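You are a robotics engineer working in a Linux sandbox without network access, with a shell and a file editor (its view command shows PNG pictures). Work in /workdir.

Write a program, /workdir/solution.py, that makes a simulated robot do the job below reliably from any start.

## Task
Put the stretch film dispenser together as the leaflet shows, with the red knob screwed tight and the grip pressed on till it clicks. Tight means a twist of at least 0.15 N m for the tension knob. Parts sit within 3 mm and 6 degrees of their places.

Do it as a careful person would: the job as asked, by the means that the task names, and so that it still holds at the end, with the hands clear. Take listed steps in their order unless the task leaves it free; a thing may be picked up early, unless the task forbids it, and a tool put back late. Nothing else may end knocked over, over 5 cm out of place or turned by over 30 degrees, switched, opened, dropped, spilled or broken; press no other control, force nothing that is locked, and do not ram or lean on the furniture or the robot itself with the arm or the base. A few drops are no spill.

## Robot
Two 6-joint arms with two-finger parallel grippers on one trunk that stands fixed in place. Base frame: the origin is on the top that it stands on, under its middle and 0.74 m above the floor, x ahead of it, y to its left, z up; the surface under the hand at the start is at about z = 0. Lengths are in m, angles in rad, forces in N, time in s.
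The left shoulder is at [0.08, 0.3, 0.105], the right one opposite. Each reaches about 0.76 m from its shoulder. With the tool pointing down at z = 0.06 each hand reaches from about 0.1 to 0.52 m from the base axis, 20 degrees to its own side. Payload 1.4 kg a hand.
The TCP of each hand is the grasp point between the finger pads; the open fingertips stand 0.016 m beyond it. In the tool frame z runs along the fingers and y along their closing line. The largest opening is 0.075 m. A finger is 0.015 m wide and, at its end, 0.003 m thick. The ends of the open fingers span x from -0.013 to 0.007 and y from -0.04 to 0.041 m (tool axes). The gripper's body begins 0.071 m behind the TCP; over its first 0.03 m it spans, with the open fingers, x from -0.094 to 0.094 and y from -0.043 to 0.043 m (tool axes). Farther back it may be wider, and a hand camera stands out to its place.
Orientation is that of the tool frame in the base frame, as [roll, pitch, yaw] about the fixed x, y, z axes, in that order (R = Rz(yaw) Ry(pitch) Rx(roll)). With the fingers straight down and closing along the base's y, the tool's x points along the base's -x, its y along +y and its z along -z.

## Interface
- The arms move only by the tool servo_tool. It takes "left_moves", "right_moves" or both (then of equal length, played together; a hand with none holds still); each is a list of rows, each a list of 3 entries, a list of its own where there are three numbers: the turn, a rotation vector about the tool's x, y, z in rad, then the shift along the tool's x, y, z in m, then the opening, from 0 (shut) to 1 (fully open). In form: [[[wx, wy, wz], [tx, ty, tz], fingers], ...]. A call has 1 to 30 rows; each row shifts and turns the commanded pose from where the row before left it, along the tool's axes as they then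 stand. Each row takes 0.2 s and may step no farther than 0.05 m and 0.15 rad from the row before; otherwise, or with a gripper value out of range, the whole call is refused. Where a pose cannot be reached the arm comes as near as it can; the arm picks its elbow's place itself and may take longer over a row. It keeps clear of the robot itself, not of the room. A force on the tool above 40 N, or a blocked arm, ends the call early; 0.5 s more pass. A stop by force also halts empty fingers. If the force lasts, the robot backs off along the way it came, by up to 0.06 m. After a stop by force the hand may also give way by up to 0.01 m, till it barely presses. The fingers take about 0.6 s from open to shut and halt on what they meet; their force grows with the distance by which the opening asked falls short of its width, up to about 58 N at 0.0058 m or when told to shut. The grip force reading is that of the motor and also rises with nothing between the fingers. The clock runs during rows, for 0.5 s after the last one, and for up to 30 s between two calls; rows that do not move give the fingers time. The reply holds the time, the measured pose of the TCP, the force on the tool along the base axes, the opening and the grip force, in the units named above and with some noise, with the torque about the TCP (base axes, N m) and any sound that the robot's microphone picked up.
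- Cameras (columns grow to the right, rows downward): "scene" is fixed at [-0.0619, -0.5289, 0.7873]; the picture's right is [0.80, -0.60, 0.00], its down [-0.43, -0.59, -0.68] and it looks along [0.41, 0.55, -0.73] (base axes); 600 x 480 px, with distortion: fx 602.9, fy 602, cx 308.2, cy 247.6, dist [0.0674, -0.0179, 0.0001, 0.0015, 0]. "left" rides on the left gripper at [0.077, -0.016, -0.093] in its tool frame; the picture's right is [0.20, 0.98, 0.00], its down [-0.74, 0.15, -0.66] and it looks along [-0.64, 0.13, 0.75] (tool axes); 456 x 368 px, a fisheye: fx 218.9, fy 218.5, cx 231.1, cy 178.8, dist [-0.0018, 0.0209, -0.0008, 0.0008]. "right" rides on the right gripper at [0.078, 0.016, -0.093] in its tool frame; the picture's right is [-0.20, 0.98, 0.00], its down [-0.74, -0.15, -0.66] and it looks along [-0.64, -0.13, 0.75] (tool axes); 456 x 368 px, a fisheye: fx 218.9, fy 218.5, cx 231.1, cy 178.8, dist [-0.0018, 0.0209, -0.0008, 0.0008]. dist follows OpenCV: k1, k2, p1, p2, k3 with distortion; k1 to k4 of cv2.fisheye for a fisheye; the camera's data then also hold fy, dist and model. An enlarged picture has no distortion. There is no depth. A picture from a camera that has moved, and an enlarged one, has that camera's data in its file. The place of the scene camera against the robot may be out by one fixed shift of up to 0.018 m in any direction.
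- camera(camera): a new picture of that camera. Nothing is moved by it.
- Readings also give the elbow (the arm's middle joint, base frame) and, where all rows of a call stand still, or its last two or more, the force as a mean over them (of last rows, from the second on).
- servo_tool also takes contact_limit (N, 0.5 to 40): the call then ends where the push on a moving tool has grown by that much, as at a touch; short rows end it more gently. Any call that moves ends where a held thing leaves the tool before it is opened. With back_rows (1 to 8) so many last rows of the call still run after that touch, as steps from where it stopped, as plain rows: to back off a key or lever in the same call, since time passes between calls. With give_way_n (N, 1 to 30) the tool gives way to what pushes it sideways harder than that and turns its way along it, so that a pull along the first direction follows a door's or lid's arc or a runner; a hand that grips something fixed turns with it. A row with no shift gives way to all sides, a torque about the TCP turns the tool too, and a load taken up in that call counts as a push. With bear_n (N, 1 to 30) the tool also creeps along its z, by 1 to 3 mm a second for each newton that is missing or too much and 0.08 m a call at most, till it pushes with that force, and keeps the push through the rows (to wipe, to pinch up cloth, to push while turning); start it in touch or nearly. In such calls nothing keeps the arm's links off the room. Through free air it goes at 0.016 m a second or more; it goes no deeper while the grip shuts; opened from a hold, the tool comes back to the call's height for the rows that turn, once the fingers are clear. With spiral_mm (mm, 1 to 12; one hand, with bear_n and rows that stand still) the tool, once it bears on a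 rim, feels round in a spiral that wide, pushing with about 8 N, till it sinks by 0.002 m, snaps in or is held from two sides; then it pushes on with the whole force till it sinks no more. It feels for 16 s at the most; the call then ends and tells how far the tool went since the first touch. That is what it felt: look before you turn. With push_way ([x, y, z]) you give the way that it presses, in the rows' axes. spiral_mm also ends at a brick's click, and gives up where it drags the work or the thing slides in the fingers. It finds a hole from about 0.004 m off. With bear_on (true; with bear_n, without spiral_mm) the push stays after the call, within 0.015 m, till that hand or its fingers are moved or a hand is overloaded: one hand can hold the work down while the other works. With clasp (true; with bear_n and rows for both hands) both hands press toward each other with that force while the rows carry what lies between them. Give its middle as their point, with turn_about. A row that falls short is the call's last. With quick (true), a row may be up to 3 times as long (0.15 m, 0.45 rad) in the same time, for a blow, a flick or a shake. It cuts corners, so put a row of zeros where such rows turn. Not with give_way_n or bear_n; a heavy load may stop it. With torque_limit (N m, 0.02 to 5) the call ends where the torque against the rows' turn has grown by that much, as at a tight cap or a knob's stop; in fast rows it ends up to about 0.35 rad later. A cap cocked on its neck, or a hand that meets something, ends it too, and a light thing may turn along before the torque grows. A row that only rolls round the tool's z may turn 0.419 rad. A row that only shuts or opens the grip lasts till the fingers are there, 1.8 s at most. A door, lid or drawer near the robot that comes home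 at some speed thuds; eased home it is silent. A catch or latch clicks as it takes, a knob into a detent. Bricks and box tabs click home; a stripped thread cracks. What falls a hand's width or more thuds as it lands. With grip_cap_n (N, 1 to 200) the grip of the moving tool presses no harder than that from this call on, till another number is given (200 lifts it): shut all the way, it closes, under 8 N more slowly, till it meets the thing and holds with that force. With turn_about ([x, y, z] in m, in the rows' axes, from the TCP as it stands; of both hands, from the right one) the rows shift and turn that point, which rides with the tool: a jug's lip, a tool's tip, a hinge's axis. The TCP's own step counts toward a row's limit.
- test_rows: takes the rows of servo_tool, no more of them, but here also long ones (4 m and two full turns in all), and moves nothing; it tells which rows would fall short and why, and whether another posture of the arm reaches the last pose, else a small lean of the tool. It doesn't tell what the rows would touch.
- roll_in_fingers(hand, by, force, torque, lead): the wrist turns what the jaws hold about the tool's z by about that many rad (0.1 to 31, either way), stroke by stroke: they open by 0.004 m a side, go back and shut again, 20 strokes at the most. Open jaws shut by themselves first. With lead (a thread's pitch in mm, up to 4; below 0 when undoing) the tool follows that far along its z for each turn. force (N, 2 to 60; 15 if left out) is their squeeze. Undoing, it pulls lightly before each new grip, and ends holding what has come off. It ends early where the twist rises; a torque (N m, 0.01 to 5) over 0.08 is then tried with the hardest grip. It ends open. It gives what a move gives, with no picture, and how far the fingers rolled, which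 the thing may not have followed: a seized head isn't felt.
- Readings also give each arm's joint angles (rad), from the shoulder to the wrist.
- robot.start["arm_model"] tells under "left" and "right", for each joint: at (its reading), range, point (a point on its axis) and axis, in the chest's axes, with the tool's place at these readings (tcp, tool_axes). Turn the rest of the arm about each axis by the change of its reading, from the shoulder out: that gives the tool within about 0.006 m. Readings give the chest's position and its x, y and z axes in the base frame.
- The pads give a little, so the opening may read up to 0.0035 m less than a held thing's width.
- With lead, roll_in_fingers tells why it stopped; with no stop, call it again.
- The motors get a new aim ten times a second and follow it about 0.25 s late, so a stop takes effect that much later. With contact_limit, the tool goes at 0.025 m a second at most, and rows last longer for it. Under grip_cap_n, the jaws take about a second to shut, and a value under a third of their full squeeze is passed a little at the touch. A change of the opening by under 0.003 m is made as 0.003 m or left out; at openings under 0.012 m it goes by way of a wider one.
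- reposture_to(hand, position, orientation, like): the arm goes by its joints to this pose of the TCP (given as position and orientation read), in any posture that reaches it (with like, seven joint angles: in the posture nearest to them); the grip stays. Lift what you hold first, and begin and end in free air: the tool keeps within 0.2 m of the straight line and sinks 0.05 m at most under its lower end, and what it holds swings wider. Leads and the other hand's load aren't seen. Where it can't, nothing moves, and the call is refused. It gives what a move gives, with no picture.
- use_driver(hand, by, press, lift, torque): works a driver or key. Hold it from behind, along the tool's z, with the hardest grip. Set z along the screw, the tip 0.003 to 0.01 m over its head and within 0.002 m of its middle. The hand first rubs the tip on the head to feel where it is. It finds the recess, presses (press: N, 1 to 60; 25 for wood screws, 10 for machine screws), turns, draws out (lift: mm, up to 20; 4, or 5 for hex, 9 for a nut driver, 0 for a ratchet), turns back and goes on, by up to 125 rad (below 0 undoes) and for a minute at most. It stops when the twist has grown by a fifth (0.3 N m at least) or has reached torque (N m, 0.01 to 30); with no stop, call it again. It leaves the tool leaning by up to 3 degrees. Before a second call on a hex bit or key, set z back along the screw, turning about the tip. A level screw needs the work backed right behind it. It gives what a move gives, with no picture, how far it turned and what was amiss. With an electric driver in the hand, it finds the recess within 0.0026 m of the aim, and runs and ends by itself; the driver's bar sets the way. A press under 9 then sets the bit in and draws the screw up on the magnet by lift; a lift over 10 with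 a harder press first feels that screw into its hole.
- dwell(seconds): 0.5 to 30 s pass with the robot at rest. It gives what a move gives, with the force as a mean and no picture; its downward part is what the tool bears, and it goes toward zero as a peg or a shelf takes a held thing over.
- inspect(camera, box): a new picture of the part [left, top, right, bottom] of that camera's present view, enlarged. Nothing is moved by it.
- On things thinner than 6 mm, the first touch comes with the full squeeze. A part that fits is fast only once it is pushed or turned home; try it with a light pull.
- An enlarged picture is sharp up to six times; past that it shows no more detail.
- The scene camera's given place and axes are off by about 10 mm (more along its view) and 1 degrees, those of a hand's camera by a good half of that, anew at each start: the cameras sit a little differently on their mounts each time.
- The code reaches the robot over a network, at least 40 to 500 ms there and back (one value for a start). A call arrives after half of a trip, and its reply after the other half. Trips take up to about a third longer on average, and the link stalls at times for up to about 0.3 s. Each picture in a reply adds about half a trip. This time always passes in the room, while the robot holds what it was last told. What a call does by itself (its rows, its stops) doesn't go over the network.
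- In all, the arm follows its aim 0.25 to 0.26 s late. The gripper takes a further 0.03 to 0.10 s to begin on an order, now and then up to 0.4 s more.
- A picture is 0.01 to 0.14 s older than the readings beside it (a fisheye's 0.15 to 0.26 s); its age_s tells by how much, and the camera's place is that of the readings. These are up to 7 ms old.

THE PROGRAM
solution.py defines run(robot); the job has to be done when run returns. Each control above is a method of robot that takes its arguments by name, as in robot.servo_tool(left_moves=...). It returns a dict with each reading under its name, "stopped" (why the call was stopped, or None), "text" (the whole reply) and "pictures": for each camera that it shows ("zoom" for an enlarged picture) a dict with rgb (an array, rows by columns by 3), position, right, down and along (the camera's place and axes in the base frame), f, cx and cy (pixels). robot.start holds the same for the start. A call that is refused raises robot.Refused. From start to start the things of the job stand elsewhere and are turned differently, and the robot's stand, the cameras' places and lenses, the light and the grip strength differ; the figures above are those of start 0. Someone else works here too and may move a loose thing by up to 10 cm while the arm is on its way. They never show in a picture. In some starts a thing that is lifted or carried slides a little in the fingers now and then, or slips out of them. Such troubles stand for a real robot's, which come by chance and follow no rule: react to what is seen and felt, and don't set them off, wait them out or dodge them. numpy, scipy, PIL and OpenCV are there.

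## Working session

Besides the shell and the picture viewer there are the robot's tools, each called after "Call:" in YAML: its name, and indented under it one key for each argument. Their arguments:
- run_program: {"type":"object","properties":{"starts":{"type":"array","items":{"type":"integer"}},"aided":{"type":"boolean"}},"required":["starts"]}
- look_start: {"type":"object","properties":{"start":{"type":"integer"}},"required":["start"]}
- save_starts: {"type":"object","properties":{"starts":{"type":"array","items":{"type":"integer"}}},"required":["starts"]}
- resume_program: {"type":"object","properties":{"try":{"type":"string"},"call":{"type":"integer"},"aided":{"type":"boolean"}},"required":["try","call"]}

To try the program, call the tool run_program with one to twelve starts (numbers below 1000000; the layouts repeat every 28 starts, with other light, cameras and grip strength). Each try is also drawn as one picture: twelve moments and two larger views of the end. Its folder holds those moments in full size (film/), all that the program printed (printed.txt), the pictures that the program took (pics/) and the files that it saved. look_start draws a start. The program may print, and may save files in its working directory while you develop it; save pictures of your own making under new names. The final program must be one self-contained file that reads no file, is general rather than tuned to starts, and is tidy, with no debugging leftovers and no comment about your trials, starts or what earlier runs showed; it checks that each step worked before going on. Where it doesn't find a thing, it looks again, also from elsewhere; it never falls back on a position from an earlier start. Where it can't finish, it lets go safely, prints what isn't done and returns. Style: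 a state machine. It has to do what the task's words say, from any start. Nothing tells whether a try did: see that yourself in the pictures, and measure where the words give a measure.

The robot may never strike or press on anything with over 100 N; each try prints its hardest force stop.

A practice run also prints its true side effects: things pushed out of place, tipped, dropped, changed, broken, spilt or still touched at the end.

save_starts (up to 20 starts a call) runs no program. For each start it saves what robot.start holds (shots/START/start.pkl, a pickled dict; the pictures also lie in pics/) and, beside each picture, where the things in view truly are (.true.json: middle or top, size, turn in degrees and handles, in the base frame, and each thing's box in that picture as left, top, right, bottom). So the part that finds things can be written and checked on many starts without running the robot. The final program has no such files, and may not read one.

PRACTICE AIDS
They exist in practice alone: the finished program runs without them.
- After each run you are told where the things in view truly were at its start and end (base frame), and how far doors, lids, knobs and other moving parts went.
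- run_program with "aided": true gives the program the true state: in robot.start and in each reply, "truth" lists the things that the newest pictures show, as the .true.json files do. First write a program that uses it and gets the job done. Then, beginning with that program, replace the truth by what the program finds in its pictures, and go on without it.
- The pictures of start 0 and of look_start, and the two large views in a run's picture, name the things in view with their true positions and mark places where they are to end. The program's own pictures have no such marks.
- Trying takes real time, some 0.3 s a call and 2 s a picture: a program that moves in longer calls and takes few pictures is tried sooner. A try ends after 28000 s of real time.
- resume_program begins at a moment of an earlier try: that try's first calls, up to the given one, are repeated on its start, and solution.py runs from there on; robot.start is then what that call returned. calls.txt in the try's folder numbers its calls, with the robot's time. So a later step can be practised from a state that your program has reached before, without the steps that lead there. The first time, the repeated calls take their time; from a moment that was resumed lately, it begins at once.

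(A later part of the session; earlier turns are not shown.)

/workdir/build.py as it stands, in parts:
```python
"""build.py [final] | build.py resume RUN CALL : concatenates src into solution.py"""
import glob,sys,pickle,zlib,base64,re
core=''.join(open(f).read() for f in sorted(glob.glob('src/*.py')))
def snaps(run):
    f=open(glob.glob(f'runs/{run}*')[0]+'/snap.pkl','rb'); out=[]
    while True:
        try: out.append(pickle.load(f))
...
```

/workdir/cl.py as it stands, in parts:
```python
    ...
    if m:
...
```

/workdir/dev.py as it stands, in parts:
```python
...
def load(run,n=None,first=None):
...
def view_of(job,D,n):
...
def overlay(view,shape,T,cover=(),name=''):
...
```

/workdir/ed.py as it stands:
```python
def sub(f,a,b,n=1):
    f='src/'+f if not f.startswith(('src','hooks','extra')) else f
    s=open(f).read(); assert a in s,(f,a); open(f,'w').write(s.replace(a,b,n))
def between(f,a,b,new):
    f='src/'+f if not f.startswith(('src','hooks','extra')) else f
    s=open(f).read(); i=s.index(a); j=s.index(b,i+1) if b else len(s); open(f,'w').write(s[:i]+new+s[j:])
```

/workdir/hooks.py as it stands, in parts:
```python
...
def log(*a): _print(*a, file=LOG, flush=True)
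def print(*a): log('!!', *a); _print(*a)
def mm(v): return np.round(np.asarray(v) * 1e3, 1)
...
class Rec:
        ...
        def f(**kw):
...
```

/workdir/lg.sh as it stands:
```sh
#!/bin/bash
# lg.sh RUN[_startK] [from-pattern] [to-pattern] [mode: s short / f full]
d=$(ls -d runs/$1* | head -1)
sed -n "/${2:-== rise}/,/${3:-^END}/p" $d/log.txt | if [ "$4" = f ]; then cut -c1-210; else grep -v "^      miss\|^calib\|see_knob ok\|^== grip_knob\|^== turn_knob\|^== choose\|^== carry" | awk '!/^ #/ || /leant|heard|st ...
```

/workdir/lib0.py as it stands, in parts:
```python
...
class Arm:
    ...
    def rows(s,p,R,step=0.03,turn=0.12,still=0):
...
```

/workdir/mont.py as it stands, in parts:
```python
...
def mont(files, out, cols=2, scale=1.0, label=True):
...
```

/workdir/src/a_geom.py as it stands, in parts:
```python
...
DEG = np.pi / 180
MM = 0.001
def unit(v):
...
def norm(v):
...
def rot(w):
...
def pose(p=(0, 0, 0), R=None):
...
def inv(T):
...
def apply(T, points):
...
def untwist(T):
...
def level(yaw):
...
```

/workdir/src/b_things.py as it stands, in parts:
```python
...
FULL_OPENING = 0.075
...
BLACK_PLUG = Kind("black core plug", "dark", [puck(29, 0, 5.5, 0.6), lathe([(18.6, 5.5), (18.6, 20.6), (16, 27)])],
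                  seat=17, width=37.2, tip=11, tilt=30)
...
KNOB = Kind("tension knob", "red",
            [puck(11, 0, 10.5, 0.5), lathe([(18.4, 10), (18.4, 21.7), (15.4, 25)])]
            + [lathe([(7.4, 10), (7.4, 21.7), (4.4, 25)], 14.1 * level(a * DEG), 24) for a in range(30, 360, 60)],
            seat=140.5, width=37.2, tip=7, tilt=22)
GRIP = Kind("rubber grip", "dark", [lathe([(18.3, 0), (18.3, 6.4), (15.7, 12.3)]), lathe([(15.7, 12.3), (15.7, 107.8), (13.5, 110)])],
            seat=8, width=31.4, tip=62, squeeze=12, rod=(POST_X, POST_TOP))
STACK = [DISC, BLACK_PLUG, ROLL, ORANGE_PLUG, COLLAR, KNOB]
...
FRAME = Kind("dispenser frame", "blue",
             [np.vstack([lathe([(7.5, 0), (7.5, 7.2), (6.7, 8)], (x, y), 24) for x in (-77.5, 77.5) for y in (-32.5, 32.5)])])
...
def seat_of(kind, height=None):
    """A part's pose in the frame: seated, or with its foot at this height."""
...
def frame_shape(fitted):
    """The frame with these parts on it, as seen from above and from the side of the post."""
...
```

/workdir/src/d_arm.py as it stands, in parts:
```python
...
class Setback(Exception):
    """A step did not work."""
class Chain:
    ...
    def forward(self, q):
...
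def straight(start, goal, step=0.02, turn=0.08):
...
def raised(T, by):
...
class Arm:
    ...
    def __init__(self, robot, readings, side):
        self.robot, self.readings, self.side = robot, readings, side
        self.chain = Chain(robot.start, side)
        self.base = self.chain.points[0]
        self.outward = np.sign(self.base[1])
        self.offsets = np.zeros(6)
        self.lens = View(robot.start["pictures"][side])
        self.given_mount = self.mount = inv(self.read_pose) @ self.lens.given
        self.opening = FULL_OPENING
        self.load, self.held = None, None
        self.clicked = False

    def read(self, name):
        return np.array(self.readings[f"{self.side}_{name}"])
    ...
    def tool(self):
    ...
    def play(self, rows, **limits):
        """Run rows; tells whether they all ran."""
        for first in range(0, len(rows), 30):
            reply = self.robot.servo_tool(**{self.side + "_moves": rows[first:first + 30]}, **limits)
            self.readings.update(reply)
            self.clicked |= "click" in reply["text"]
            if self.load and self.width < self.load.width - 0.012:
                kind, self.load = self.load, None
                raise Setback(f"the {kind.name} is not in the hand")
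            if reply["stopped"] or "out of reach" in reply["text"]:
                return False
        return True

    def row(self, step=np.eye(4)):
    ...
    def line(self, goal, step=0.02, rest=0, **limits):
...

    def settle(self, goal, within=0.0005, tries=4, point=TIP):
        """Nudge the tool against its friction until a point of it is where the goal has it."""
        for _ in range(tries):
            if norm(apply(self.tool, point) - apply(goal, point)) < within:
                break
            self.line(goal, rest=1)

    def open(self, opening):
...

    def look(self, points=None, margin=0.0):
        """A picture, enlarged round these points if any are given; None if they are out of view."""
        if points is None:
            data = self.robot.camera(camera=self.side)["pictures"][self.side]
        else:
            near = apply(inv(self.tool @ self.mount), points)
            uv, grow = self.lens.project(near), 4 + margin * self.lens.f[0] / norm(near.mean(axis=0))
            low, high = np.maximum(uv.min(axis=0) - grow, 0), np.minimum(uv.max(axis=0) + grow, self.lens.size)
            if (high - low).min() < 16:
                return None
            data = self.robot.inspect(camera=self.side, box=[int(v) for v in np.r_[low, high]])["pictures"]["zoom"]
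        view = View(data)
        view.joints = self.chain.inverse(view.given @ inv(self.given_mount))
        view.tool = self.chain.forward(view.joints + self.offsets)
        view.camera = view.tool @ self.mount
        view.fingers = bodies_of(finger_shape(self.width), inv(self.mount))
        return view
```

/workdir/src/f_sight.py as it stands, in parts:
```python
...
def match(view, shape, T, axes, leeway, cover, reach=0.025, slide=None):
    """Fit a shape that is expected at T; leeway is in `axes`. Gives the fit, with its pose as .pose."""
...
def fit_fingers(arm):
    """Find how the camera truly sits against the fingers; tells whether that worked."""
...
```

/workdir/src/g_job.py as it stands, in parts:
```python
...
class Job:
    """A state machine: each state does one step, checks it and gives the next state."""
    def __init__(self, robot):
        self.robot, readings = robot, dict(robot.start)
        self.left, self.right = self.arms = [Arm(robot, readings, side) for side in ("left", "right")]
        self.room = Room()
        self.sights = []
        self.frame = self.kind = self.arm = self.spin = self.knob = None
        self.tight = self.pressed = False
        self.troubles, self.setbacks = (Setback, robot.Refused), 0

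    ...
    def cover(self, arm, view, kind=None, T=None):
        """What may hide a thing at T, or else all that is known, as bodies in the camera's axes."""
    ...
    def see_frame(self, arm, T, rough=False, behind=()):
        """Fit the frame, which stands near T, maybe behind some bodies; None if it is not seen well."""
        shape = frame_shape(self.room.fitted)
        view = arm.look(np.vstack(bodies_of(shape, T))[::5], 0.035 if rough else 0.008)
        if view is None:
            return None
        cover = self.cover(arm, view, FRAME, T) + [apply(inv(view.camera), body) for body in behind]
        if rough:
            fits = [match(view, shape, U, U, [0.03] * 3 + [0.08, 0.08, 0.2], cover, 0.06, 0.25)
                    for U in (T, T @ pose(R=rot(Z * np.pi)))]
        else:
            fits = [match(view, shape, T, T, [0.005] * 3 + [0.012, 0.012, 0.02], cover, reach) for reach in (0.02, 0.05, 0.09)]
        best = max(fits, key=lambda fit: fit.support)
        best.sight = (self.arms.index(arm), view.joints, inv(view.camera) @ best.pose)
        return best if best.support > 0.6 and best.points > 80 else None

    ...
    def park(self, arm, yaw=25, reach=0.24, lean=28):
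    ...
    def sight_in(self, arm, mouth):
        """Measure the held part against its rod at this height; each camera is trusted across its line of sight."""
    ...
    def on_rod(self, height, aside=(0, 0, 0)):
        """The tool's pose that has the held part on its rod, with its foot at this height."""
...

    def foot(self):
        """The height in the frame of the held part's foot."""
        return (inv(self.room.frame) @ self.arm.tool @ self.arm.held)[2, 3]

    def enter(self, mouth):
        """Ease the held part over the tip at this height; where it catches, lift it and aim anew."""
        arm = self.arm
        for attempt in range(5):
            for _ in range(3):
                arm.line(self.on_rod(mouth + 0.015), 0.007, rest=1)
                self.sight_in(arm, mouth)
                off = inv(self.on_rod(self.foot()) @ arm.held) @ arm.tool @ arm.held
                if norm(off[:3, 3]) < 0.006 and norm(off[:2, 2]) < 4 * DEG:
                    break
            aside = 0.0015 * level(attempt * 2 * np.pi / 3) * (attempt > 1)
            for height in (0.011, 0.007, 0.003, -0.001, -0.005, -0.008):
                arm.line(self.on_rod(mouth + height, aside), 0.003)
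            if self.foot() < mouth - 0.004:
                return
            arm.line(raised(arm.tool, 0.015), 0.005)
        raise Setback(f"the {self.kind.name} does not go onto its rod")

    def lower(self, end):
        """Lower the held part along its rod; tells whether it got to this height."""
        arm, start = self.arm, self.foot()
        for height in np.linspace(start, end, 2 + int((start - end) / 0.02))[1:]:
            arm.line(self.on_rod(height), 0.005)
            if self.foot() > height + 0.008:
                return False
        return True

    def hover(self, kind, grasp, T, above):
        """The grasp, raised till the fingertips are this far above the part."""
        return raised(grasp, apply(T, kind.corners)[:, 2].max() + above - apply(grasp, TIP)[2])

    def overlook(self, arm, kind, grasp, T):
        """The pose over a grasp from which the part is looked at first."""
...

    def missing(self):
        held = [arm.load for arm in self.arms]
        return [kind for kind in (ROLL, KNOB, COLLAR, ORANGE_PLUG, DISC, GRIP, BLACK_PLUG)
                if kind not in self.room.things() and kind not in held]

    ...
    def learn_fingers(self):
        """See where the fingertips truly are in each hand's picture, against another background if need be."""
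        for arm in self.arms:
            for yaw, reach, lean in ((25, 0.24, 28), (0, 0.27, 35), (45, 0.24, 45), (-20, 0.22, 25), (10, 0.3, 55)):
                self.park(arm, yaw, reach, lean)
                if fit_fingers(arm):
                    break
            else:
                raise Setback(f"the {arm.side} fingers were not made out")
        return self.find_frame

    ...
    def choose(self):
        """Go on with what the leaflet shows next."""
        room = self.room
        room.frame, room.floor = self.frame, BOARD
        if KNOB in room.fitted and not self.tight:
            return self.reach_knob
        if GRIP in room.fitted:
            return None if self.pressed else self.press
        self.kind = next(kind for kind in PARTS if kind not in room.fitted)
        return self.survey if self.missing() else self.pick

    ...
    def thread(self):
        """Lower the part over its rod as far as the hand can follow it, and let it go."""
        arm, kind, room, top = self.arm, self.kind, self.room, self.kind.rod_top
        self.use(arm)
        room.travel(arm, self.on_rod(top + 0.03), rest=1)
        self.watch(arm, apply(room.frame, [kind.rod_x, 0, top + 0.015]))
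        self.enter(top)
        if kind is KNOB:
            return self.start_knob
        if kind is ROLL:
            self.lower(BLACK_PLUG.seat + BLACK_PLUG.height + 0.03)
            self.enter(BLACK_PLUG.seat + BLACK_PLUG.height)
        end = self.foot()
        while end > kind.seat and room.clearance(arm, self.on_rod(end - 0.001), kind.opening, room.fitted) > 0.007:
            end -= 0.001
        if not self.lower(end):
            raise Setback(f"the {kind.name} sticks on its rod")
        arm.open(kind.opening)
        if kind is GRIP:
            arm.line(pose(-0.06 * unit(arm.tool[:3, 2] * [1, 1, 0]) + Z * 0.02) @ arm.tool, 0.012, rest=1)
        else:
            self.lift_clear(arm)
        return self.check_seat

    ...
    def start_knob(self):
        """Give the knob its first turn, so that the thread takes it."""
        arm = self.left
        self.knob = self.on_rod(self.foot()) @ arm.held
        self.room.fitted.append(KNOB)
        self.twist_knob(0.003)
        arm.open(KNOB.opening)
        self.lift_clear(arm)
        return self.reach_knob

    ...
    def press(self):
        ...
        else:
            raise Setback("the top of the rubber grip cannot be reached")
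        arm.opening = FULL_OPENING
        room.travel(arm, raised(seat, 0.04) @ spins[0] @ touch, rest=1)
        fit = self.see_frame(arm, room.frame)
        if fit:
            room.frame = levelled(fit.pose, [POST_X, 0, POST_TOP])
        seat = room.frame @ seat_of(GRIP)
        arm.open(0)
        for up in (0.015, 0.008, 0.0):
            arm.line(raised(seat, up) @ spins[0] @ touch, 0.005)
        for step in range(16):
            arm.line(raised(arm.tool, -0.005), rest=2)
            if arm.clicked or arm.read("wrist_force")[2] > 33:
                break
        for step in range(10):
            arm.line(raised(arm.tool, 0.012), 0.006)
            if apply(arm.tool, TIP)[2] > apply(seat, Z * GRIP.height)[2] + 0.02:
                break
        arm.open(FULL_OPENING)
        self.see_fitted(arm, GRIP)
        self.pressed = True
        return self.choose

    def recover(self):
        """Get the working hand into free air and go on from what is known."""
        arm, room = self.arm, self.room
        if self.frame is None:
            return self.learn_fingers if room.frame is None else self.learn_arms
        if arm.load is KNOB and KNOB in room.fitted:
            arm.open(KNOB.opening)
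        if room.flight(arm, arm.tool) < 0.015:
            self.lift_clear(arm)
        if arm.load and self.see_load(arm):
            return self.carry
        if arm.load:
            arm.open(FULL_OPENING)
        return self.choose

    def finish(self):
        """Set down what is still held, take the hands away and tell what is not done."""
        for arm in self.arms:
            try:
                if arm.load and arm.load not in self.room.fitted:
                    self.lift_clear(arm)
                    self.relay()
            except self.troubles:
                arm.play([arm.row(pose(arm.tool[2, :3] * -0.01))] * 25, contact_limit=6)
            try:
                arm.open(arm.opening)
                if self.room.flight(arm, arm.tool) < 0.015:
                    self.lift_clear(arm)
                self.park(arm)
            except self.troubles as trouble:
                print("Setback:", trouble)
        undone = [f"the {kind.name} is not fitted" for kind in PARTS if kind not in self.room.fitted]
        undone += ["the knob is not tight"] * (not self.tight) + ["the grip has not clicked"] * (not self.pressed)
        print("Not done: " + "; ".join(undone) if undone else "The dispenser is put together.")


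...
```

```bash
cd /workdir
grep -h -o "heard[^']*" runs/*/log.txt | sort | uniq -c; grep -n "== p" runs/014_start0/log.txt | tail -2; ./lg.sh 014_start4 "== press" "^END" f | cut -c1-190 | grep -v miss | head -40
python3 - <<'E'
import pickle
D=pickle.load(open('runs/014_start4/dump.pkl','rb'))
for d in D:
    if 'heard' in d['r'].get('text',''): print(d['n'],list(d['r']),d['r']['text'][-200:])
E
```

```text
      1 heard: snap
      3 heard: thud
607:== pick rubber grip left call 394 cpu 58
612:== pick rubber grip right call 397 cpu 58
== press rubber grip right call 487 cpu 68
 #488 867.0s r travel<park n30  [ 386.7 -309.7  211.2] F [-3.1, -0.8, -3.3] Tz 0.03 w 0.053 0.1  
 #489 869.9s r travel<park n11  [ 268.6 -396.2  257.7] F [0.3, 0.8, 0.3] Tz 0.05 w 0.053 0.2  
 #490 875.1s l travel<press n22  [268.9 117.4 186.4] F [-0.2, 0.5, -0.4] Tz -0.03 w 0.0746 0.0  
491_see_frame ok 0.81 n280 {'green': 0.77, 'brass': 0.86, 'dark': 0.69, 'orange': 0.95, 'red': 0.43, 'blue': 0.93} left shift at tip [-1.3 -2.5 -1.1] tilt [0.2 0.4] err [11.2  1.  -1. ] ttil
 #492 878.8s l open<press n2  [269.3 117.2 186.3] F [0.2, -0.8, -0.3] Tz 0.0 w 0.0 17.5  
 #493 880.7s l line<line n6  [270.6 116.3 159.7] F [1.1, -0.7, 1.3] Tz 0.0 w 0.0 17.2  
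 #494 881.8s l line<line n2  [269.9 117.1 153. ] F [0.8, -0.4, -0.1] Tz 0.02 w 0.0 16.9  
 #495 882.9s l line<line n2  [269.2 117.3 147. ] F [1.5, 0.1, 4.1] Tz -0.05 w 0.0 16.2  ['heard: snap']
 #496 884.1s l line<line n3  [269.2 117.5 146.9] F [0.8, 0.2, 5.3] Tz 0.01 w 0.0 16.6  
 #497 885.4s l line<line n3  [268.9 117.6 146.6] F [0.6, 0.8, 8.3] Tz -0.03 w 0.0 16.8  
 #498 886.7s l line<line n3  [268.6 117.8 146.2] F [0.0, 0.6, 10.5] Tz 0.03 w 0.0 16.3  
 #499 888.0s l line<line n3  [268.6 117.8 146. ] F [-0.7, 1.0, 13.0] Tz 0.0 w 0.0 16.5  
 #500 889.2s l line<line n3  [268.5 118.  145.7] F [-1.6, 1.7, 15.7] Tz 0.0 w 0.0 16.8  
 #501 890.5s l line<line n3  [268.5 117.9 145.5] F [-1.5, 1.9, 19.6] Tz -0.03 w 0.0 16.3  
 #502 891.8s l line<line n3  [268.5 118.  145. ] F [-1.7, 2.8, 22.3] Tz 0.02 w 0.0 16.6  
 #503 893.1s l line<line n3  [268.4 117.9 142.6] F [-3.9, 3.4, 22.6] Tz 0.04 w 0.0 16.9  
 #504 894.4s l line<line n3  [267.6 118.6 141.1] F [-2.4, 3.0, 26.5] Tz 0.0 w 0.0 16.6  
 #505 895.6s l line<line n3  [267.4 118.9 140.4] F [-4.6, 2.7, 28.8] Tz -0.03 w 0.0 16.5  
 #506 896.9s l line<line n3  [267.3 118.8 140.2] F [-5.4, 4.4, 32.3] Tz -0.03 w 0.0 16.7  
 #507 898.2s l line<line n3  [267.3 118.8 140. ] F [-5.7, 5.1, 34.0] Tz -0.03 w 0.0 16.9  
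 #508 899.4s l line<line n3  [268.2 117.8 142.1] F [-5.3, 5.2, 27.3] Tz -0.03 w 0.0 16.9  
 #509 900.7s l line<line n3  [268.4 117.7 142.7] F [-3.0, 3.7, 20.0] Tz -0.01 w 0.0 16.8  
 #510 902.0s l line<line n3  [268.8 117.9 145.8] F [-1.7, 1.3, 14.7] Tz -0.03 w 0.0 16.5  
 #511 903.3s l line<line n3  [269.7 118.2 146.3] F [-2.9, 1.9, 4.8] Tz 0.04 w 0.0 16.7  
 #512 904.5s l line<line n3  [269.4 117.1 147. ] F [-1.0, 1.7, -0.1] Tz 0.0 w 0.0 16.9  
 #513 905.8s l line<line n3  [270.1 116.2 157.4] F [-0.4, 1.5, -0.1] Tz -0.01 w 0.0 16.7  
 #514 907.1s l line<line n3  [270.6 116.  169.2] F [-0.5, 0.2, 0.0] Tz 0.01 w 0.0 16.0  
 #515 908.5s l open<press n2  [270.6 116.2 169.4] F [1.0, 0.5, -0.3] Tz -0.02 w 0.075 0.0  
516_see_frame ok 0.82 n192 {'green': 0.75, 'brass': 1.0, 'dark': 0.67, 'orange': 0.97, 'blue': 0.84} left shift at tip [0.8 0.5 0. ] tilt [0.2 0.5] err [11.8  1.1 -0.6] ttilt 0
517_see_fitted ok 0.99 n171  left rubber grip -3.3 [0.269, 0.115, 0.075] 0
== choose rubber grip left call 517 cpu 70
== finish rubber grip left call 517 cpu 70
 #518 910.8s l open<finish n2  [270.6 116.1 169.4] F [-0.4, 0.3, 0.3] Tz -0.01 w 0.075 0.1  
 #519 915.4s l travel<park n19  [277.1 393.4 258.5] F [2.3, -0.9, 2.5] Tz 0.03 w 0.075 0.1  
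 #520 916.5s r open<finish n2  [ 268.8 -396.5  258.7] F [0.0, 0.4, -0.7] Tz 0.03 w 0.053 0.0  
!! The dispenser is put together.
END calls 520 cpu 70.337206494
495 ['stopped', 'text', 'clock', 'left_position', 'left_orientation', 'left_wrist_force', 'left_ft_torque', 'left_grip_width', 'left_grasp_force', 'left_joint angles', 'left_elbow', 'right_position', 'right_orientation', 'right_wrist_force', 'right_ft_torque', 'right_grip_width', 'right_grasp_force', 'right_joint angles', 'right_elbow', "left joints allow a turn about the tool's z of", 'chest position', 'chest axes', 'heard', 'pictures'] [0.0152, -0.2791, 0.3602]
left joints allow a turn about the tool's z of: [1.745, -2.443]
chest position: [0.0, -0.0, 0.105]
chest axes: [[1.0, 0.0, 0.0], [0.0, 1.0, 0.0], [0.0, 0.0, 1.0]]
heard: snap
```

```bash
cd /workdir && cat > rod.py <<'E'
from dev import *
import sys,re
run=sys.argv[1]; L=open(glob.glob(f'runs/{run}*')[0]+'/log.txt').read().split('\n'); st=''; ims=[]
calls=[]
for l in L:
    if l.startswith('=='): st=l
    m=re.match(r'(\d+)_see_frame',l)
    if m and 'thread' in st and int(m[1])<500: calls.append(int(m[1]))
for n in calls:
    job,D=load(run,n); arm,view=view_of(job,D,n); room=job.room; kind=job.kind
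    class Rb:
        camera=inspect=staticmethod(lambda **k:{'pictures':{'zoom':list(D[n]['r']['pictures'].values())[0]}})
    arm.robot=Rb
    fit=job.see_frame(arm,room.frame); T=fit.pose if fit else room.frame
    shape=frame_shape(room.fitted); rod=[(t,b) for t,b in shape if t=='steel' and abs(b[:,0].mean()-kind.rod_x)<.01]
    tip=T@pose([kind.rod_x,0,kind.rod_top]); cover=job.cover(arm,view,FRAME,T)
    eye=view.camera[:3,3]; across=unit(np.cross(tip[:3,3]-eye,Z))
    fits=[match(view,rod,pose(across*s)@T,pose(across*s)@tip,[.003]*3+[.01,.01,.001],cover,.015) for s in np.arange(-.006,.0061,.002)]
    b=max(fits,key=lambda f:f.support); d=apply(b.pose,[kind.rod_x,0,kind.rod_top])-tip[:3,3]
    print(n,kind.name[:5],arm.side[0],'frame',fit and round(fit.support,2),'rod',round(b.support,2),b.points,'across %.1f along %.1f z %.1f'%(d@across*1e3,d@np.cross(Z,across)*1e3,d[2]*1e3),'dist %.0f'%(norm(tip[:3,3]-eye)*1e3),[round(float(f.support),2) for f in fits])
    if kind is GRIP: ims.append(overlay(view,rod,b.pose,cover,str(n)))
mont(ims[:8],'v/a.png',4,.8)
E
python3 rod.py 014_start4; python3 rod.py 014_start0
```

```text
84 brake l frame 0.91 rod 0.92 166 across 0.0 along -0.2 z 0.1 dist 145 [0.23, 0.28, 0.92, 0.92, 0.92, 0.19, 0.26]
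85 brake r frame 0.87 rod 0.87 106 across 0.1 along 0.1 z -0.5 dist 316 [0.41, 0.43, 0.87, 0.86, 0.85, 0.36, 0.39]
117 black l frame 0.95 rod 0.96 149 across 0.0 along 0.5 z -3.4 dist 146 [0.28, 0.33, 0.96, 0.96, 0.96, 0.21, 0.25]
118 black r frame 0.86 rod 0.87 98 across 0.1 along -1.0 z -0.8 dist 319 [0.46, 0.48, 0.86, 0.87, 0.86, 0.46, 0.45]
149 stret l frame 0.87 rod 0.9 96 across -0.1 along -0.4 z -1.0 dist 180 [0.29, 0.43, 0.9, 0.89, 0.9, 0.22, 0.37]
150 stret r frame 0.87 rod 0.76 70 across 0.1 along 0.5 z 1.4 dist 318 [0.4, 0.41, 0.76, 0.76, 0.76, 0.62, 0.67]
164 stret l frame 0.86 rod 0.0 0 across -6.0 along 0.0 z 0.0 dist 121 [0.0, 0.0, 0.0, 0.0, 0.0, 0.0, 0.0]
165 stret r frame 0.87 rod 0.0 0 across -6.0 along 0.0 z 0.0 dist 318 [0.0, 0.0, 0.0, 0.0, 0.0, 0.0, 0.0]
195 orang l frame 0.86 rod 0.8 51 across 1.0 along -0.8 z -0.2 dist 150 [0.48, 0.49, 0.48, 0.8, 0.78, 0.44, 0.44]
196 orang r frame 0.82 rod 0.83 29 across 0.1 along 0.1 z -0.2 dist 317 [0.69, 0.71, 0.71, 0.8, 0.83, 0.4, 0.46]
227 thrus l frame 0.82 rod 0.84 42 across 0.2 along -0.8 z -0.5 dist 146 [0.27, 0.27, 0.33, 0.84, 0.84, 0.44, 0.33]
228 thrus r frame 0.82 rod 0.85 29 across -0.1 along -0.0 z -0.7 dist 266 [0.69, 0.66, 0.85, 0.79, 0.82, 0.53, 0.35]
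275 tensi l frame 0.81 rod 0.89 31 across 0.3 along -0.9 z -0.3 dist 146 [0.46, 0.43, 0.57, 0.89, 0.89, 0.51, 0.51]
276 tensi r frame 0.85 rod 1.0 24 across -0.2 along -0.4 z -0.7 dist 266 [0.54, 0.67, 1.0, 1.0, 1.0, 0.58, 0.42]
425 rubbe r frame 0.69 rod 0.75 70 across -0.9 along -1.4 z -0.1 dist 96 [0.57, 0.11, 0.75, 0.64, 0.2, 0.39, 0.46]
426 rubbe l frame 0.81 rod 0.97 100 across -0.0 along 1.7 z -0.4 dist 266 [0.29, 0.29, 0.96, 0.96, 0.97, 0.27, 0.26]
437 rubbe r frame 0.68 rod 0.73 49 across -0.2 along -3.2 z -0.2 dist 98 [0.51, 0.54, 0.11, 0.73, 0.22, 0.28, 0.41]
438 rubbe l frame 0.79 rod 0.96 100 across -0.0 along -0.5 z 0.1 dist 266 [0.3, 0.31, 0.96, 0.96, 0.96, 0.34, 0.34]
454 rubbe r frame 0.77 rod 0.85 63 across -0.3 along -4.6 z -0.5 dist 91 [0.53, 0.56, 0.85, 0.83, 0.12, 0.27, 0.44]
455 rubbe l frame 0.77 rod 0.99 98 across -0.0 along -0.4 z -0.1 dist 266 [0.29, 0.29, 0.99, 0.99, 0.99, 0.28, 0.31]
459 rubbe r frame 0.78 rod 0.79 77 across -0.0 along -1.7 z -0.1 dist 97 [0.52, 0.54, 0.08, 0.79, 0.2, 0.38, 0.38]
460 rubbe l frame 0.77 rod 0.97 96 across 0.0 along -0.5 z -0.1 dist 266 [0.3, 0.31, 0.97, 0.97, 0.97, 0.33, 0.32]
471 rubbe r frame 0.8 rod 0.81 62 across -0.1 along -2.3 z -0.3 dist 99 [0.53, 0.54, 0.81, 0.81, 0.18, 0.28, 0.27]
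472 rubbe l frame 0.77 rod 0.99 97 across 0.0 along -0.5 z -0.2 dist 266 [0.29, 0.29, 0.99, 0.99, 0.99, 0.27, 0.3]
71 brake l frame 0.88 rod 0.82 148 across 0.0 along -0.3 z 0.3 dist 137 [0.29, 0.31, 0.82, 0.82, 0.82, 0.28, 0.34]
72 brake r frame 0.88 rod 0.85 102 across 0.3 along -0.3 z -0.2 dist 316 [0.37, 0.53, 0.85, 0.85, 0.84, 0.45, 0.52]
103 black l frame 0.95 rod 0.91 142 across 0.1 along -0.4 z -2.3 dist 138 [0.3, 0.38, 0.88, 0.91, 0.39, 0.2, 0.36]
104 black r frame 0.89 rod 0.83 96 across 0.1 along -0.8 z -1.2 dist 315 [0.3, 0.48, 0.83, 0.82, 0.8, 0.42, 0.55]
135 stret l frame 0.78 rod 0.75 83 across -0.0 along -0.2 z -0.7 dist 170 [0.31, 0.24, 0.75, 0.75, 0.75, 0.29, 0.21]
136 stret r frame 0.85 rod 0.67 61 across 0.2 along 1.0 z 1.2 dist 317 [0.35, 0.43, 0.67, 0.66, 0.66, 0.4, 0.45]
150 stret l frame 0.8 rod 0.0 0 across -6.0 along 0.0 z 0.0 dist 119 [0.0, 0.0, 0.0, 0.0, 0.0, 0.0, 0.0]
151 stret r frame 0.84 rod 0.0 0 across -6.0 along -0.0 z 0.0 dist 317 [0.0, 0.0, 0.0, 0.0, 0.0, 0.0, 0.0]
200 orang l frame 0.76 rod 0.8 41 across 0.7 along -0.8 z 0.4 dist 154 [0.57, 0.55, 0.58, 0.8, 0.8, 0.43, 0.39]
201 orang r frame 0.8 rod 0.84 31 across 0.1 along -1.0 z -1.5 dist 317 [0.53, 0.57, 0.84, 0.84, 0.78, 0.58, 0.47]
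231 thrus l frame 0.84 rod 0.88 45 across 0.1 along -0.7 z -0.3 dist 139 [0.33, 0.42, 0.44, 0.88, 0.88, 0.32, 0.43]
232 thrus r frame 0.84 rod 0.89 25 across -0.0 along -0.3 z -0.8 dist 317 [0.45, 0.61, 0.86, 0.86, 0.89, 0.46, 0.57]
262 tensi l frame 0.74 rod 0.91 32 across 0.0 along -0.8 z -0.7 dist 137 [0.51, 0.51, 0.51, 0.91, 0.4, 0.46, 0.4]
263 tensi r frame 0.81 rod 0.9 18 across -0.1 along -0.2 z -0.4 dist 313 [0.65, 0.4, 0.9, 0.9, 0.9, 0.55, 0.5]
412 rubbe r frame None rod 0.72 106 across 3.1 along 3.3 z -0.4 dist 93 [0.31, 0.29, 0.49, 0.65, 0.62, 0.72, 0.14]
413 rubbe l frame 0.77 rod 0.74 74 across -0.0 along 1.5 z -0.0 dist 264 [0.42, 0.42, 0.74, 0.74, 0.74, 0.45, 0.4]
417 rubbe r frame None rod 0.82 130 across 2.4 along -1.2 z 0.6 dist 102 [0.24, 0.32, 0.49, 0.7, 0.82, 0.42, 0.28]
418 rubbe l frame 0.77 rod 0.74 70 across 0.0 along 0.5 z 1.2 dist 264 [0.42, 0.42, 0.71, 0.74, 0.73, 0.44, 0.44]
429 rubbe r frame 0.64 rod 0.89 141 across 0.3 along 3.2 z 0.1 dist 106 [0.52, 0.54, 0.82, 0.89, 0.37, 0.39, 0.29]
430 rubbe l frame 0.77 rod 0.7 73 across 0.1 along -0.5 z -0.5 dist 264 [0.41, 0.41, 0.7, 0.7, 0.69, 0.46, 0.48]
441 rubbe r frame None rod 0.72 59 across 2.9 along 2.8 z 0.7 dist 98 [0.39, 0.28, 0.52, 0.16, 0.72, 0.65, 0.16]
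442 rubbe l frame 0.79 rod 0.8 83 across -0.0 along 1.0 z -0.3 dist 264 [0.39, 0.4, 0.8, 0.79, 0.8, 0.43, 0.43]
460 rubbe r frame 0.79 rod 0.8 111 across -0.1 along -0.6 z -0.2 dist 99 [0.49, 0.52, 0.8, 0.8, 0.77, 0.13, 0.39]
461 rubbe l frame 0.76 rod 0.84 84 across 0.3 along -1.2 z 0.3 dist 265 [0.34, 0.4, 0.83, 0.84, 0.83, 0.35, 0.38]
465 rubbe r frame 0.74 rod 0.95 144 across -0.0 along 0.9 z -0.1 dist 109 [0.52, 0.52, 0.8, 0.95, 0.32, 0.41, 0.23]
466 rubbe l frame 0.76 rod 0.82 80 across 0.1 along 1.3 z 0.6 dist 265 [0.33, 0.4, 0.77, 0.79, 0.82, 0.43, 0.38]
477 rubbe r frame 0.73 rod 0.94 139 across -0.0 along 1.0 z -0.0 dist 111 [0.53, 0.53, 0.76, 0.94, 0.37, 0.43, 0.21]
478 rubbe l frame 0.75 rod 0.8 79 across 0.2 along -0.9 z -0.0 dist 265 [0.4, 0.4, 0.8, 0.8, 0.8, 0.34, 0.32]
489 rubbe r frame 0.73 rod 0.95 143 across -0.1 along 0.7 z 0.1 dist 111 [0.54, 0.54, 0.82, 0.95, 0.36, 0.4, 0.24]
490 rubbe l frame 0.76 rod 0.79 78 across 0.1 along -1.0 z 0.1 dist 264 [0.38, 0.38, 0.79, 0.79, 0.79, 0.37, 0.42]
```

```bash
cd /workdir && cat > e1.py <<'E'
from ed import *
# arm
sub('d_arm.py','''        self.given_mount = self.mount = inv(self.read_pose) @ self.lens.given
        self.opening = FULL_OPENING
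        self.load, self.held = None, None
        self.clicked = False
''','''        self.given_mount = self.mount = inv(self.read_pose) @ self.lens.given
        self.opening = FULL_OPENING
        self.load, self.held = None, None
        self.aim = np.eye(4)
        self.sounds = []
''')
sub('d_arm.py','''        """Run rows; tells whether they all ran."""
        for first in range(0, len(rows), 30):
            reply = self.robot.servo_tool(**{self.side + "_moves": rows[first:first + 30]}, **limits)
            self.readings.update(reply)
            self.clicked |= "click" in reply["text"]
''','''        """Run rows; tells whether they all ran."""
        for first in range(0, len(rows), 30):
            batch = rows[first:first + 30]
            reply = self.robot.servo_tool(**{self.side + "_moves": batch}, **limits)
            self.readings.update(reply)
            self.sounds.append(str(reply.get("heard")))
            for turn, shift, _ in batch:
                self.aim = self.aim @ pose(shift, rot(turn))
''')
sub('d_arm.py','''    def settle(self''','''    def retrace(self, aim, rise):
        """Take back the rows since the arm had this aim, and so its push, and rise a little more."""
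        aims = [self.aim] + straight(self.aim, aim @ pose(self.tool[2, :3] * rise), 0.01)
        self.play([self.row(inv(a) @ b) for a, b in zip(aims, aims[1:])] + [self.row()])

    def settle(self''')
sub('d_arm.py','''    def look(self''','''    def note_mount(self):
        """Note, with the arm at rest, where the pictures' data place the camera on the tool."""
        self.readings.update(self.robot.dwell(seconds=0.5))
        self.given_mount = inv(self.read_pose) @ self.look().given

    def look(self''')
sub('g_job.py','''                self.park(arm, yaw, reach, lean)
                if fit_fingers(arm):''','''                self.park(arm, yaw, reach, lean)
                arm.note_mount()
                if fit_fingers(arm):''')
# frame multi-start
sub('g_job.py','''            fits = [match(view, shape, T, T, [0.005] * 3 + [0.012, 0.012, 0.02], cover, reach) for reach in (0.02, 0.05, 0.09)]
''','''            across = unit(np.cross(view.camera[:3, 2], Z))
            guesses = [(T, reach) for reach in (0.02, 0.05, 0.09)] + [(pose(across * shift * MM) @ T, 0.02) for shift in (-6, -3, 3, 6)]
            fits = [match(view, shape, U, U, [0.005] * 3 + [0.012, 0.012, 0.02], cover, reach) for U, reach in guesses]
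''')
between('g_job.py','    def foot(self)','    def hover(','''    def foot(self):
        """Where the held part's foot is in the frame, counted from the foot of its rod."""
        return (inv(self.room.frame @ seat_of(self.kind, 0)) @ self.arm.tool @ self.arm.held)[:3, 3]

    def enter(self, mouth, depth):
        """Ease the held part this far over the tip at this height; where it catches, lift it and aim anew."""
        arm = self.arm
        for attempt in range(7):
            for _ in range(3):
                arm.line(self.on_rod(mouth + 0.015), 0.007, rest=1)
                self.sight_in(arm, mouth)
                off = inv(self.on_rod(self.foot()[2]) @ arm.held) @ arm.tool @ arm.held
                if norm(off[:3, 3]) < 0.004 and norm(off[:2, 2]) < 3 * DEG:
                    break
            aim, aside = arm.aim, 0.0013 * level(attempt * 2.4) * (attempt > 1)
            for height in mouth + np.linspace(0.011, -depth, 2 + int((0.011 + depth) / 0.004)):
                arm.line(self.on_rod(height, aside), 0.003)
                if self.foot()[2] > height + 0.008:
                    break
            if self.foot()[2] < mouth - depth / 2:
                return
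            arm.retrace(aim, 0.005)
        raise Setback(f"the {self.kind.name} does not go onto its rod")

    def lower(self, end):
        """Lower the held part along its rod, which may guide it a little aside; tells whether it got to this height."""
        arm, start = self.arm, self.foot()[2]
        for height in np.linspace(start, end, 2 + int((start - end) / 0.015))[1:]:
            aim = arm.aim
            arm.line(self.on_rod(height, np.clip(self.foot(), -0.0008, 0.0008) * [1, 1, 0]), 0.005)
            if self.foot()[2] > height + 0.009:
                arm.retrace(aim, 0)
                return False
        return True

''')
sub('g_job.py','''        self.enter(top)
        if kind is KNOB:''','''        self.enter(top, 0.008 if kind is KNOB else 0.013)
        if kind is KNOB:''')
sub('g_job.py','''            self.enter(BLACK_PLUG.seat + BLACK_PLUG.height)
        end = self.foot()
''','''            self.enter(BLACK_PLUG.seat + BLACK_PLUG.height, 0.015)
        end = self.foot()[2]
''')
sub('g_job.py','''        if not self.lower(end):
            raise''','''        if not self.lower(end) and self.foot()[2] > top - 0.02:
            raise''')
sub('g_job.py','self.knob = self.on_rod(self.foot()) @ arm.held','self.knob = self.on_rod(self.foot()[2]) @ arm.held')
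sub('b_things.py','tip=62, squeeze=12','tip=62, squeeze=5')
between('g_job.py','''        arm.open(0)
''','    def recover','''        arm.open(0)
        for up in (0.015, 0.008):
            arm.line(raised(seat, up) @ spins[0] @ touch, 0.005)
        aim = arm.aim
        for _ in range(18):
            arm.line(raised(arm.tool, -0.005), rest=2)
            if arm.read("wrist_force")[2] > (15 if self.clicked() else 33):
                break
        arm.retrace(aim, 0.025)
        arm.open(FULL_OPENING)
        if not self.clicked():
            raise Setback("the rubber grip has not clicked")
        return self.choose

''')
sub('g_job.py','return None if self.pressed else self.press','return None if self.clicked() else self.press')
sub('g_job.py','self.tight = self.pressed = False','self.tight = False')
sub('g_job.py','(not self.pressed)','(not self.clicked())')
sub('g_job.py','''    def missing(self)''','''    def clicked(self):
        return any("snap" in sound or "click" in sound for arm in self.arms for sound in arm.sounds)

    def missing(self)''')
sub('g_job.py','''        arm, kind, room, top = self.arm, self.kind, self.room, self.kind.rod_top
''','''        arm, kind, room, top = self.arm, self.kind, self.room, self.kind.rod_top
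        self.left.sounds, self.right.sounds = [], []
''')
E
python3 e1.py; cat > extra.py <<'E'
_pick=Job.pick
def pick_(self):
    if not getattr(self,'noted',0):
        for a in self.arms:
            old=a.given_mount; a.note_mount(); log('mount change',a.side,mm(untwist(inv(old)@a.given_mount)))
        self.noted=1
    return _pick(self)
Job.pick=pick_
E
python3 build.py resume 014_start0 394
```

```text
resume in pick
```

Call:
resume_program:
  try: "runs/014_start0"
  call: 394
  aided: true

```text
start 0: the program ran to its end; ended at 897 s after 74 calls; force stops 0; side effects: none; picture: runs/015_start0/film.png
truly, at the start (base frame, m): brake disc middle [0.428, 0.012, 0.017], turned 66.0 degrees; black core plug middle [0.325, 0.35, 0.026], turned -90.0 degrees; stretch film roll middle [0.42, 0.303, 0.062], turned 77.0 degrees; orange core plug middle [0.46, -0.35, 0.027], turned -67.0 degrees; thrust collar middle [0.298, 0.036, 0.017], turned -39.0 degrees; tension knob middle [0.411, -0.182, 0.025], turned -159.0 degrees; rubber grip middle [0.361, -0.325, 0.029], turned -114.0 degrees; dispenser frame middle [0.325, 0.115, 0.09], turned -180.0 degrees; orange t-shirt middle [0.597, -0.347, 0.04], its own corners (two of the hem, then the upper outer ends) [[0.553, -0.354, 0.006], [0.598, -0.355, 0.005], [0.652, -0.425, 0.005], [0.584, -0.237, 0.005]], the middle of its top edge [0.644, -0.332, 0.006], 19% lying open; white clothes tub middle [0.599, -0.34, 0.038], turned -90.0 degrees; grey work board middle [0.325, 0.05, 0.009], turned -90.0 degrees; leaflet middle [0.599, 0.08, 0.133], turned -90.0 degrees; bundle of card pads middle [0.606, 0.57, 0.014], turned -87.0 degrees
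truly, at the end (base frame, m): black core plug middle [0.368, 0.114, 0.042], turned -127.0 degrees; stretch film roll middle [0.368, 0.114, 0.085], turned 47.0 degrees; orange core plug middle [0.367, 0.114, 0.129], turned -2.0 degrees; thrust collar middle [0.368, 0.114, 0.148], turned -126.0 degrees; tension knob middle [0.367, 0.114, 0.165], turned 160.0 degrees; rubber grip middle [0.269, 0.116, 0.075], turned -69.0 degrees; dispenser frame middle [0.325, 0.115, 0.09], turned 179.0 degrees; orange t-shirt middle [0.597, -0.347, 0.04], its own corners (two of the hem, then the upper outer ends) [[0.553, -0.354, 0.006], [0.598, -0.355, 0.005], [0.652, -0.425, 0.005], [0.584, -0.237, 0.005]], the middle of its top edge [0.644, -0.332, 0.006], 19% lying open; white clothes tub middle [0.599, -0.34, 0.038], turned -90.0 degrees; grey work board middle [0.325, 0.05, 0.009], turned -90.0 degrees; bundle of card pads middle [0.606, 0.57, 0.014], turned -87.0 degrees
The dispenser is put together.
```

```bash
cd /workdir && grep "mount change\|shut<" runs/015_start0/log.txt | cut -c1-160; python3 cl.py 015_start0 "== thread rubber" 14;  ./lg.sh 015_start0 "== press" "^END" f | cut -c1-150 | grep -v miss | head -20
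```

```text
mount change left [ 0.8 -0.4  0.4 -0.2  0.6 -1.9]
mount change right [-0.1  0.6  0.3 -0.6 -1.8 -0.6]
 #408 789.5s r shut<pick n3 {'grip_cap_n': 5} [ 343.5 -328.5   29.6] F [-1.4, 0.1, 0.6] Tz -0.01 w 0.0292 4.8  

== thread rubber grip right call 410 cpu 2 |411r travel z232.1 F(0.9,0.8,0.5) T0.01 |412r travel z232.4 F(0.1,-0.4,-0.2) T-0.01 |413l travel z213.9 F(0.0,-0.5,0.6) T0.02 (-55.7,1.2,123.4 F0.0)
416_see_frame NO 0.46 n211 {'red': 0.08, 'brass': 0.14, 'orange': 0.11, 'dark': 1.0, 'blue': 0.0, 'steel': 0.24, 'green': 0.88} ri
 fused [-55.8 3.6 118.7] [-0.5 -0.3] middle [-56.3 3.4 173.7] truly [-56. 4. 174.] 1 (-56.7,0.5,114.7 F-0.7) (-57.4,-0.1,116.7 F-3.0) (-55.3,-0.4,115.4 F-0.6) (-55.4,0.4,108.4 F0.2) (-55.5,-0.4,105. F-0.3) (-55.5,0.6,103.9 F1.5) (-55.8,0.5,103.6 F0.7) (-54.3,2.4,102.7 F2.1) |427r retrace z220.9 F(0.7,-0.8,-1.3) T-0.01 (-56.4,0.7,122.1 F-1.5)
430_see_frame NO 0.48 n221 {'red': 0.72, 'brass': 0.27, 'orange': 0.44, 'dark': 1.0, 'blue': 0.5, 'steel': 0.33, 'green': 0.57} ri
 fused [-55. -1.2 123.5] [0.3 0.6] middle [-54.7 -0.6 178.5] truly [-57. 2. 177.] 1 (-55.,0.1,125.4 F-0.7) (-56.3,-0.1,114.6 F1.9) (-56.2,0.4,111.1 F0.0) (-56.5,0.4,108.5 F0.2) (-56.,-0.1,107.8 F1.0) (-55.3,1.4,107.2 F0.1) (-53.2,2.2,104.8 F1.9) (-55.8,-0.8,91.4 F-1.0) (-56.9,-2.2,76.9 F0.1) (-57.,-2.5,63.3 F0.0) (-56.8,-1.4,56.1 F0.8) (-56.9,-0.1,48.9 F0.7) |445r open z145.9 F(-0.2,0.7,0.4) T-0.02
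== check_seat rubber grip right call 446 cpu 10
448_see_fitted ok 0.78 n140 left rubber grip 0.4 [0.269, 0.116, 0.077] 0
== choose rubber grip right call 448 cpu 12
== press rubber grip right call 448 cpu 12 |449r travel z228.6 F(-2.5,-0.8,-2.8) T0.05 |450r travel z269.3 F(1.8,0.2,-1.0) T-0.04 |451l travel z189.1 F(-0.4,0.2,-0.6) T0.03 |453l open z189.1 F(0.3,0.1,-0.1) T-0.02 |463  ['heard: snap'] |464l retrace z181. F(-0.7,0.2,-0.7) T0.0 |465l open z181.8 F(0.1,1.2,-0.2) T-0.05
== choose rubber grip left call 465 cpu 14
== finish rubber grip left call 465 cpu 14 |466l open z181.8 F(0.4,-0.6,0.2) T-0.02 |467l travel z265.4 F(0.1,-1.0,-0.4) T-0.02 |468r open z270. F(-0.8,-0.6,0.1) T0.03
!! The dispenser is put together.
== press rubber grip right call 448 cpu 12
 #449 860.0s r travel<park n30  [ 415.2 -307.9  228.6] F [-2.5, -0.8, -2.8] Tz 0.05 w 0.0531 0.1  
 #450 862.9s r travel<park n11  [ 293.4 -405.1  269.3] F [1.8, 0.2, -1.0] Tz -0.04 w 0.0531 0.1  
 #451 867.5s l travel<press n19  [267.5 111.1 189.1] F [-0.4, 0.2, -0.6] Tz 0.03 w 0.0745 0.0  
452_see_frame ok 0.76 n279 {'red': 0.11, 'brass': 0.92, 'orange': 1.0, 'dark': 0.61, 'blue': 0.94, 'green': 0.87} left shift at tip [-1.5 -3.6 -0.5] t
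 #453 872.3s l open<press n2  [268.4 111.4 189.1] F [0.3, 0.1, -0.1] Tz -0.02 w 0.0 13.8  
 #454 874.2s l line<line n6  [265.9 108.8 163.9] F [2.1, -0.9, 1.5] Tz -0.03 w 0.0 13.9  
 #455 875.3s l line<line n2  [266.4 108.5 157.6] F [-0.1, -0.7, 0.4] Tz 0.01 w 0.0 14.3  
 #456 876.6s l line<line n3  [265.3 108.8 151.5] F [0.8, -1.3, 1.1] Tz -0.03 w 0.0 14.3  
 #457 878.0s l line<line n3  [265.6 108.9 151.2] F [1.0, -0.6, 6.6] Tz -0.01 w 0.0 14.1  
 #458 879.3s l line<line n3  [265.2 108.9 151. ] F [0.7, 0.2, 6.9] Tz -0.02 w 0.0 14.0  
 #459 880.6s l line<line n3  [264.9 109.  150.9] F [0.5, -0.2, 9.4] Tz -0.02 w 0.0 14.2  
 #460 881.9s l line<line n3  [265.1 108.7 150.6] F [0.0, -0.7, 11.5] Tz 0.01 w 0.0 14.0  
 #461 883.2s l line<line n3  [265.2 108.7 149.9] F [0.0, 0.8, 15.6] Tz -0.04 w 0.0 14.0  
 #462 884.6s l line<line n3  [265.3 109.2 149.6] F [-0.7, 0.6, 18.9] Tz 0.04 w 0.0 13.7  
 #463 885.9s l line<line n3  [264.7 109.3 148.8] F [-1.6, 1.1, 20.2] Tz 0.01 w 0.0 14.0  ['heard: snap']
 #464 888.2s l retrace<press n8  [264.9 108.6 181. ] F [-0.7, 0.2, -0.7] Tz 0.0 w 0.0 13.9  
 #465 889.8s l open<press n2  [265.7 107.9 181.8] F [0.1, 1.2, -0.2] Tz -0.05 w 0.075 0.1  
== choose rubber grip left call 465 cpu 14
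== finish rubber grip left call 465 cpu 14
```

```bash
cd /workdir && cat > creep3.py <<'E'
from dev import *
import sys
np.set_printoptions(precision=2,suppress=True,linewidth=200,formatter={'float':lambda x:f'{x:6.2f}'})
for run in sys.argv[1:]:
  job,D=load(run,0)
  for arm in job.arms:
    side=arm.side; rows=[]; last=None
    for n in sorted(D):
        d=D[n]; r=d['r']
        if side+'_position' in r: arm.readings.update(r); last=d
        elif d['kw'].get('camera')==side and last and n==last['n']+1:
            p=list(r['pictures'].values())[0]; axes=np.array([p['right'],p['down'],p['along']]).T
            G=pose(p['position'],Rotation.from_matrix(axes).as_matrix())
            rows.append((n,arm.read_pose,G,arm.read('joint angles')[[0,1,3,4,5,6]]))
    R=np.array([r[1][:3,:3] for r in rows]); d=np.array([r[2][:3,3]-r[1][:3,3] for r in rows])
    for name,A in (('tool',R),('tool+base',np.concatenate([R,np.tile(np.eye(3),(len(R),1,1))],2))):
        x=np.linalg.lstsq(A.reshape(-1,A.shape[2]),d.ravel(),rcond=None)[0]; print(run,side,name,x*1e3,'res',((A@x-d).std(0))*1e3)
    e=np.array([untwist(inv(r[1])@arm.chain.forward(r[3]))*1e3 for r in rows]); print('   fk-read',e.mean(0),e.std(0))
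    if side=='right':
        for r in rows[:40:2]: print(r[0],untwist(inv(r[1])@r[2]@inv(arm.given_mount))*1e3,r[3])
E
python3 creep3.py 014_start0
```

```text
014_start0 left tool [ 77.68 -16.45 -92.73] res [  0.33   0.28   0.18]
014_start0 left tool+base [ 77.56 -16.06 -93.22   0.20  -0.55  -0.44] res [  0.21   0.26   0.18]
   fk-read [  0.03   0.01   0.04   0.06  -0.03  -0.10] [  0.22   0.26   0.25   1.09   0.82   0.94]
014_start0 right tool [ 76.84  15.97 -93.28] res [  0.31   0.35   0.32]
014_start0 right tool+base [ 77.50  16.03 -93.47   0.27   0.34   0.73] res [  0.26   0.22   0.21]
   fk-read [  0.04   0.04   0.10  -0.01  -0.24   0.06] [  0.39   0.31   0.20   1.27   1.12   0.88]
8 [ -0.43  -0.09   0.07   1.30   0.12   0.70] [ -0.43  -0.26   1.51   1.40   1.57  -0.00]
30 [ -0.87  -0.61   0.12  -0.83  -2.91   0.20] [  0.67   0.38   1.16   1.18   0.95  -1.04]
34 [ -0.87  -0.58   0.03   0.08  -2.18   1.50] [  0.92   0.28   1.19   1.10   1.41  -0.37]
38 [ -0.90  -0.88   0.35  -0.59  -3.04   0.88] [  0.73   0.13   1.49   0.88   1.09  -0.71]
119 [ -0.93  -0.47  -0.02  -2.00  -0.87   0.77] [  0.91  -0.08   1.38   1.03   1.56  -0.07]
166 [ -0.62   0.09   0.11   1.34  -0.87   0.65] [ -0.10   0.15   1.75   0.65   1.53  -0.16]
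171 [ -0.47  -0.36   0.16   0.46   0.13   1.55] [ -0.13   0.23   1.81   0.62   1.55  -0.18]
180 [ -0.85  -0.37   0.33  -0.35  -2.64   1.37] [  0.83  -0.14   2.10   0.69   1.59  -0.07]
243 [ -0.65  -0.82   0.23   1.07  -2.10   2.27] [  0.69   0.01   1.29   1.11   1.25  -0.44]
399 [  0.37  -0.63  -0.16   2.60  -1.02  -0.16] [ -0.23  -0.04   1.92   1.19   1.59   1.67]
406 [  0.39  -0.45  -0.32   2.54  -0.79  -0.28] [ -0.24  -0.01   2.08   1.01   1.60   1.68]
416 [ -0.68  -0.68   1.15  -0.25  -1.86   3.06] [  1.13  -0.08   2.39  -0.81   1.58  -0.04]
440 [ -2.02  -0.26   1.21  -2.51  -4.49   4.15] [  1.16  -0.09   2.37  -0.80   1.66  -0.04]
459 [ -0.59  -0.18   0.82   0.17  -0.05   3.23] [  1.16  -0.08   2.30  -0.70   1.69  -0.03]
476 [ -0.93  -0.56   0.85   0.39  -0.77   3.65] [  1.15  -0.10   2.33  -0.67   1.68  -0.03]
500 [ -0.70  -0.81   0.84   0.48  -1.14   3.41] [  1.16  -0.10   2.35  -0.75   1.67  -0.04]
524 [ -0.78  -0.67   1.01  -0.25  -1.67   2.77] [  1.16  -0.15   2.21  -0.51   1.68  -0.03]
534 [ -0.55  -0.65   1.14   0.87  -1.53   3.00] [  1.15  -0.08   2.35  -0.74   1.67  -0.03]
558 [ -0.63  -0.85   0.82   0.43  -1.57   2.98] [  1.15  -0.10   2.36  -0.76   1.66  -0.04]
582 [ -0.65  -0.60   0.95   1.10  -2.26   2.27] [  1.15  -0.09   2.34  -0.71   1.67  -0.04]
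```

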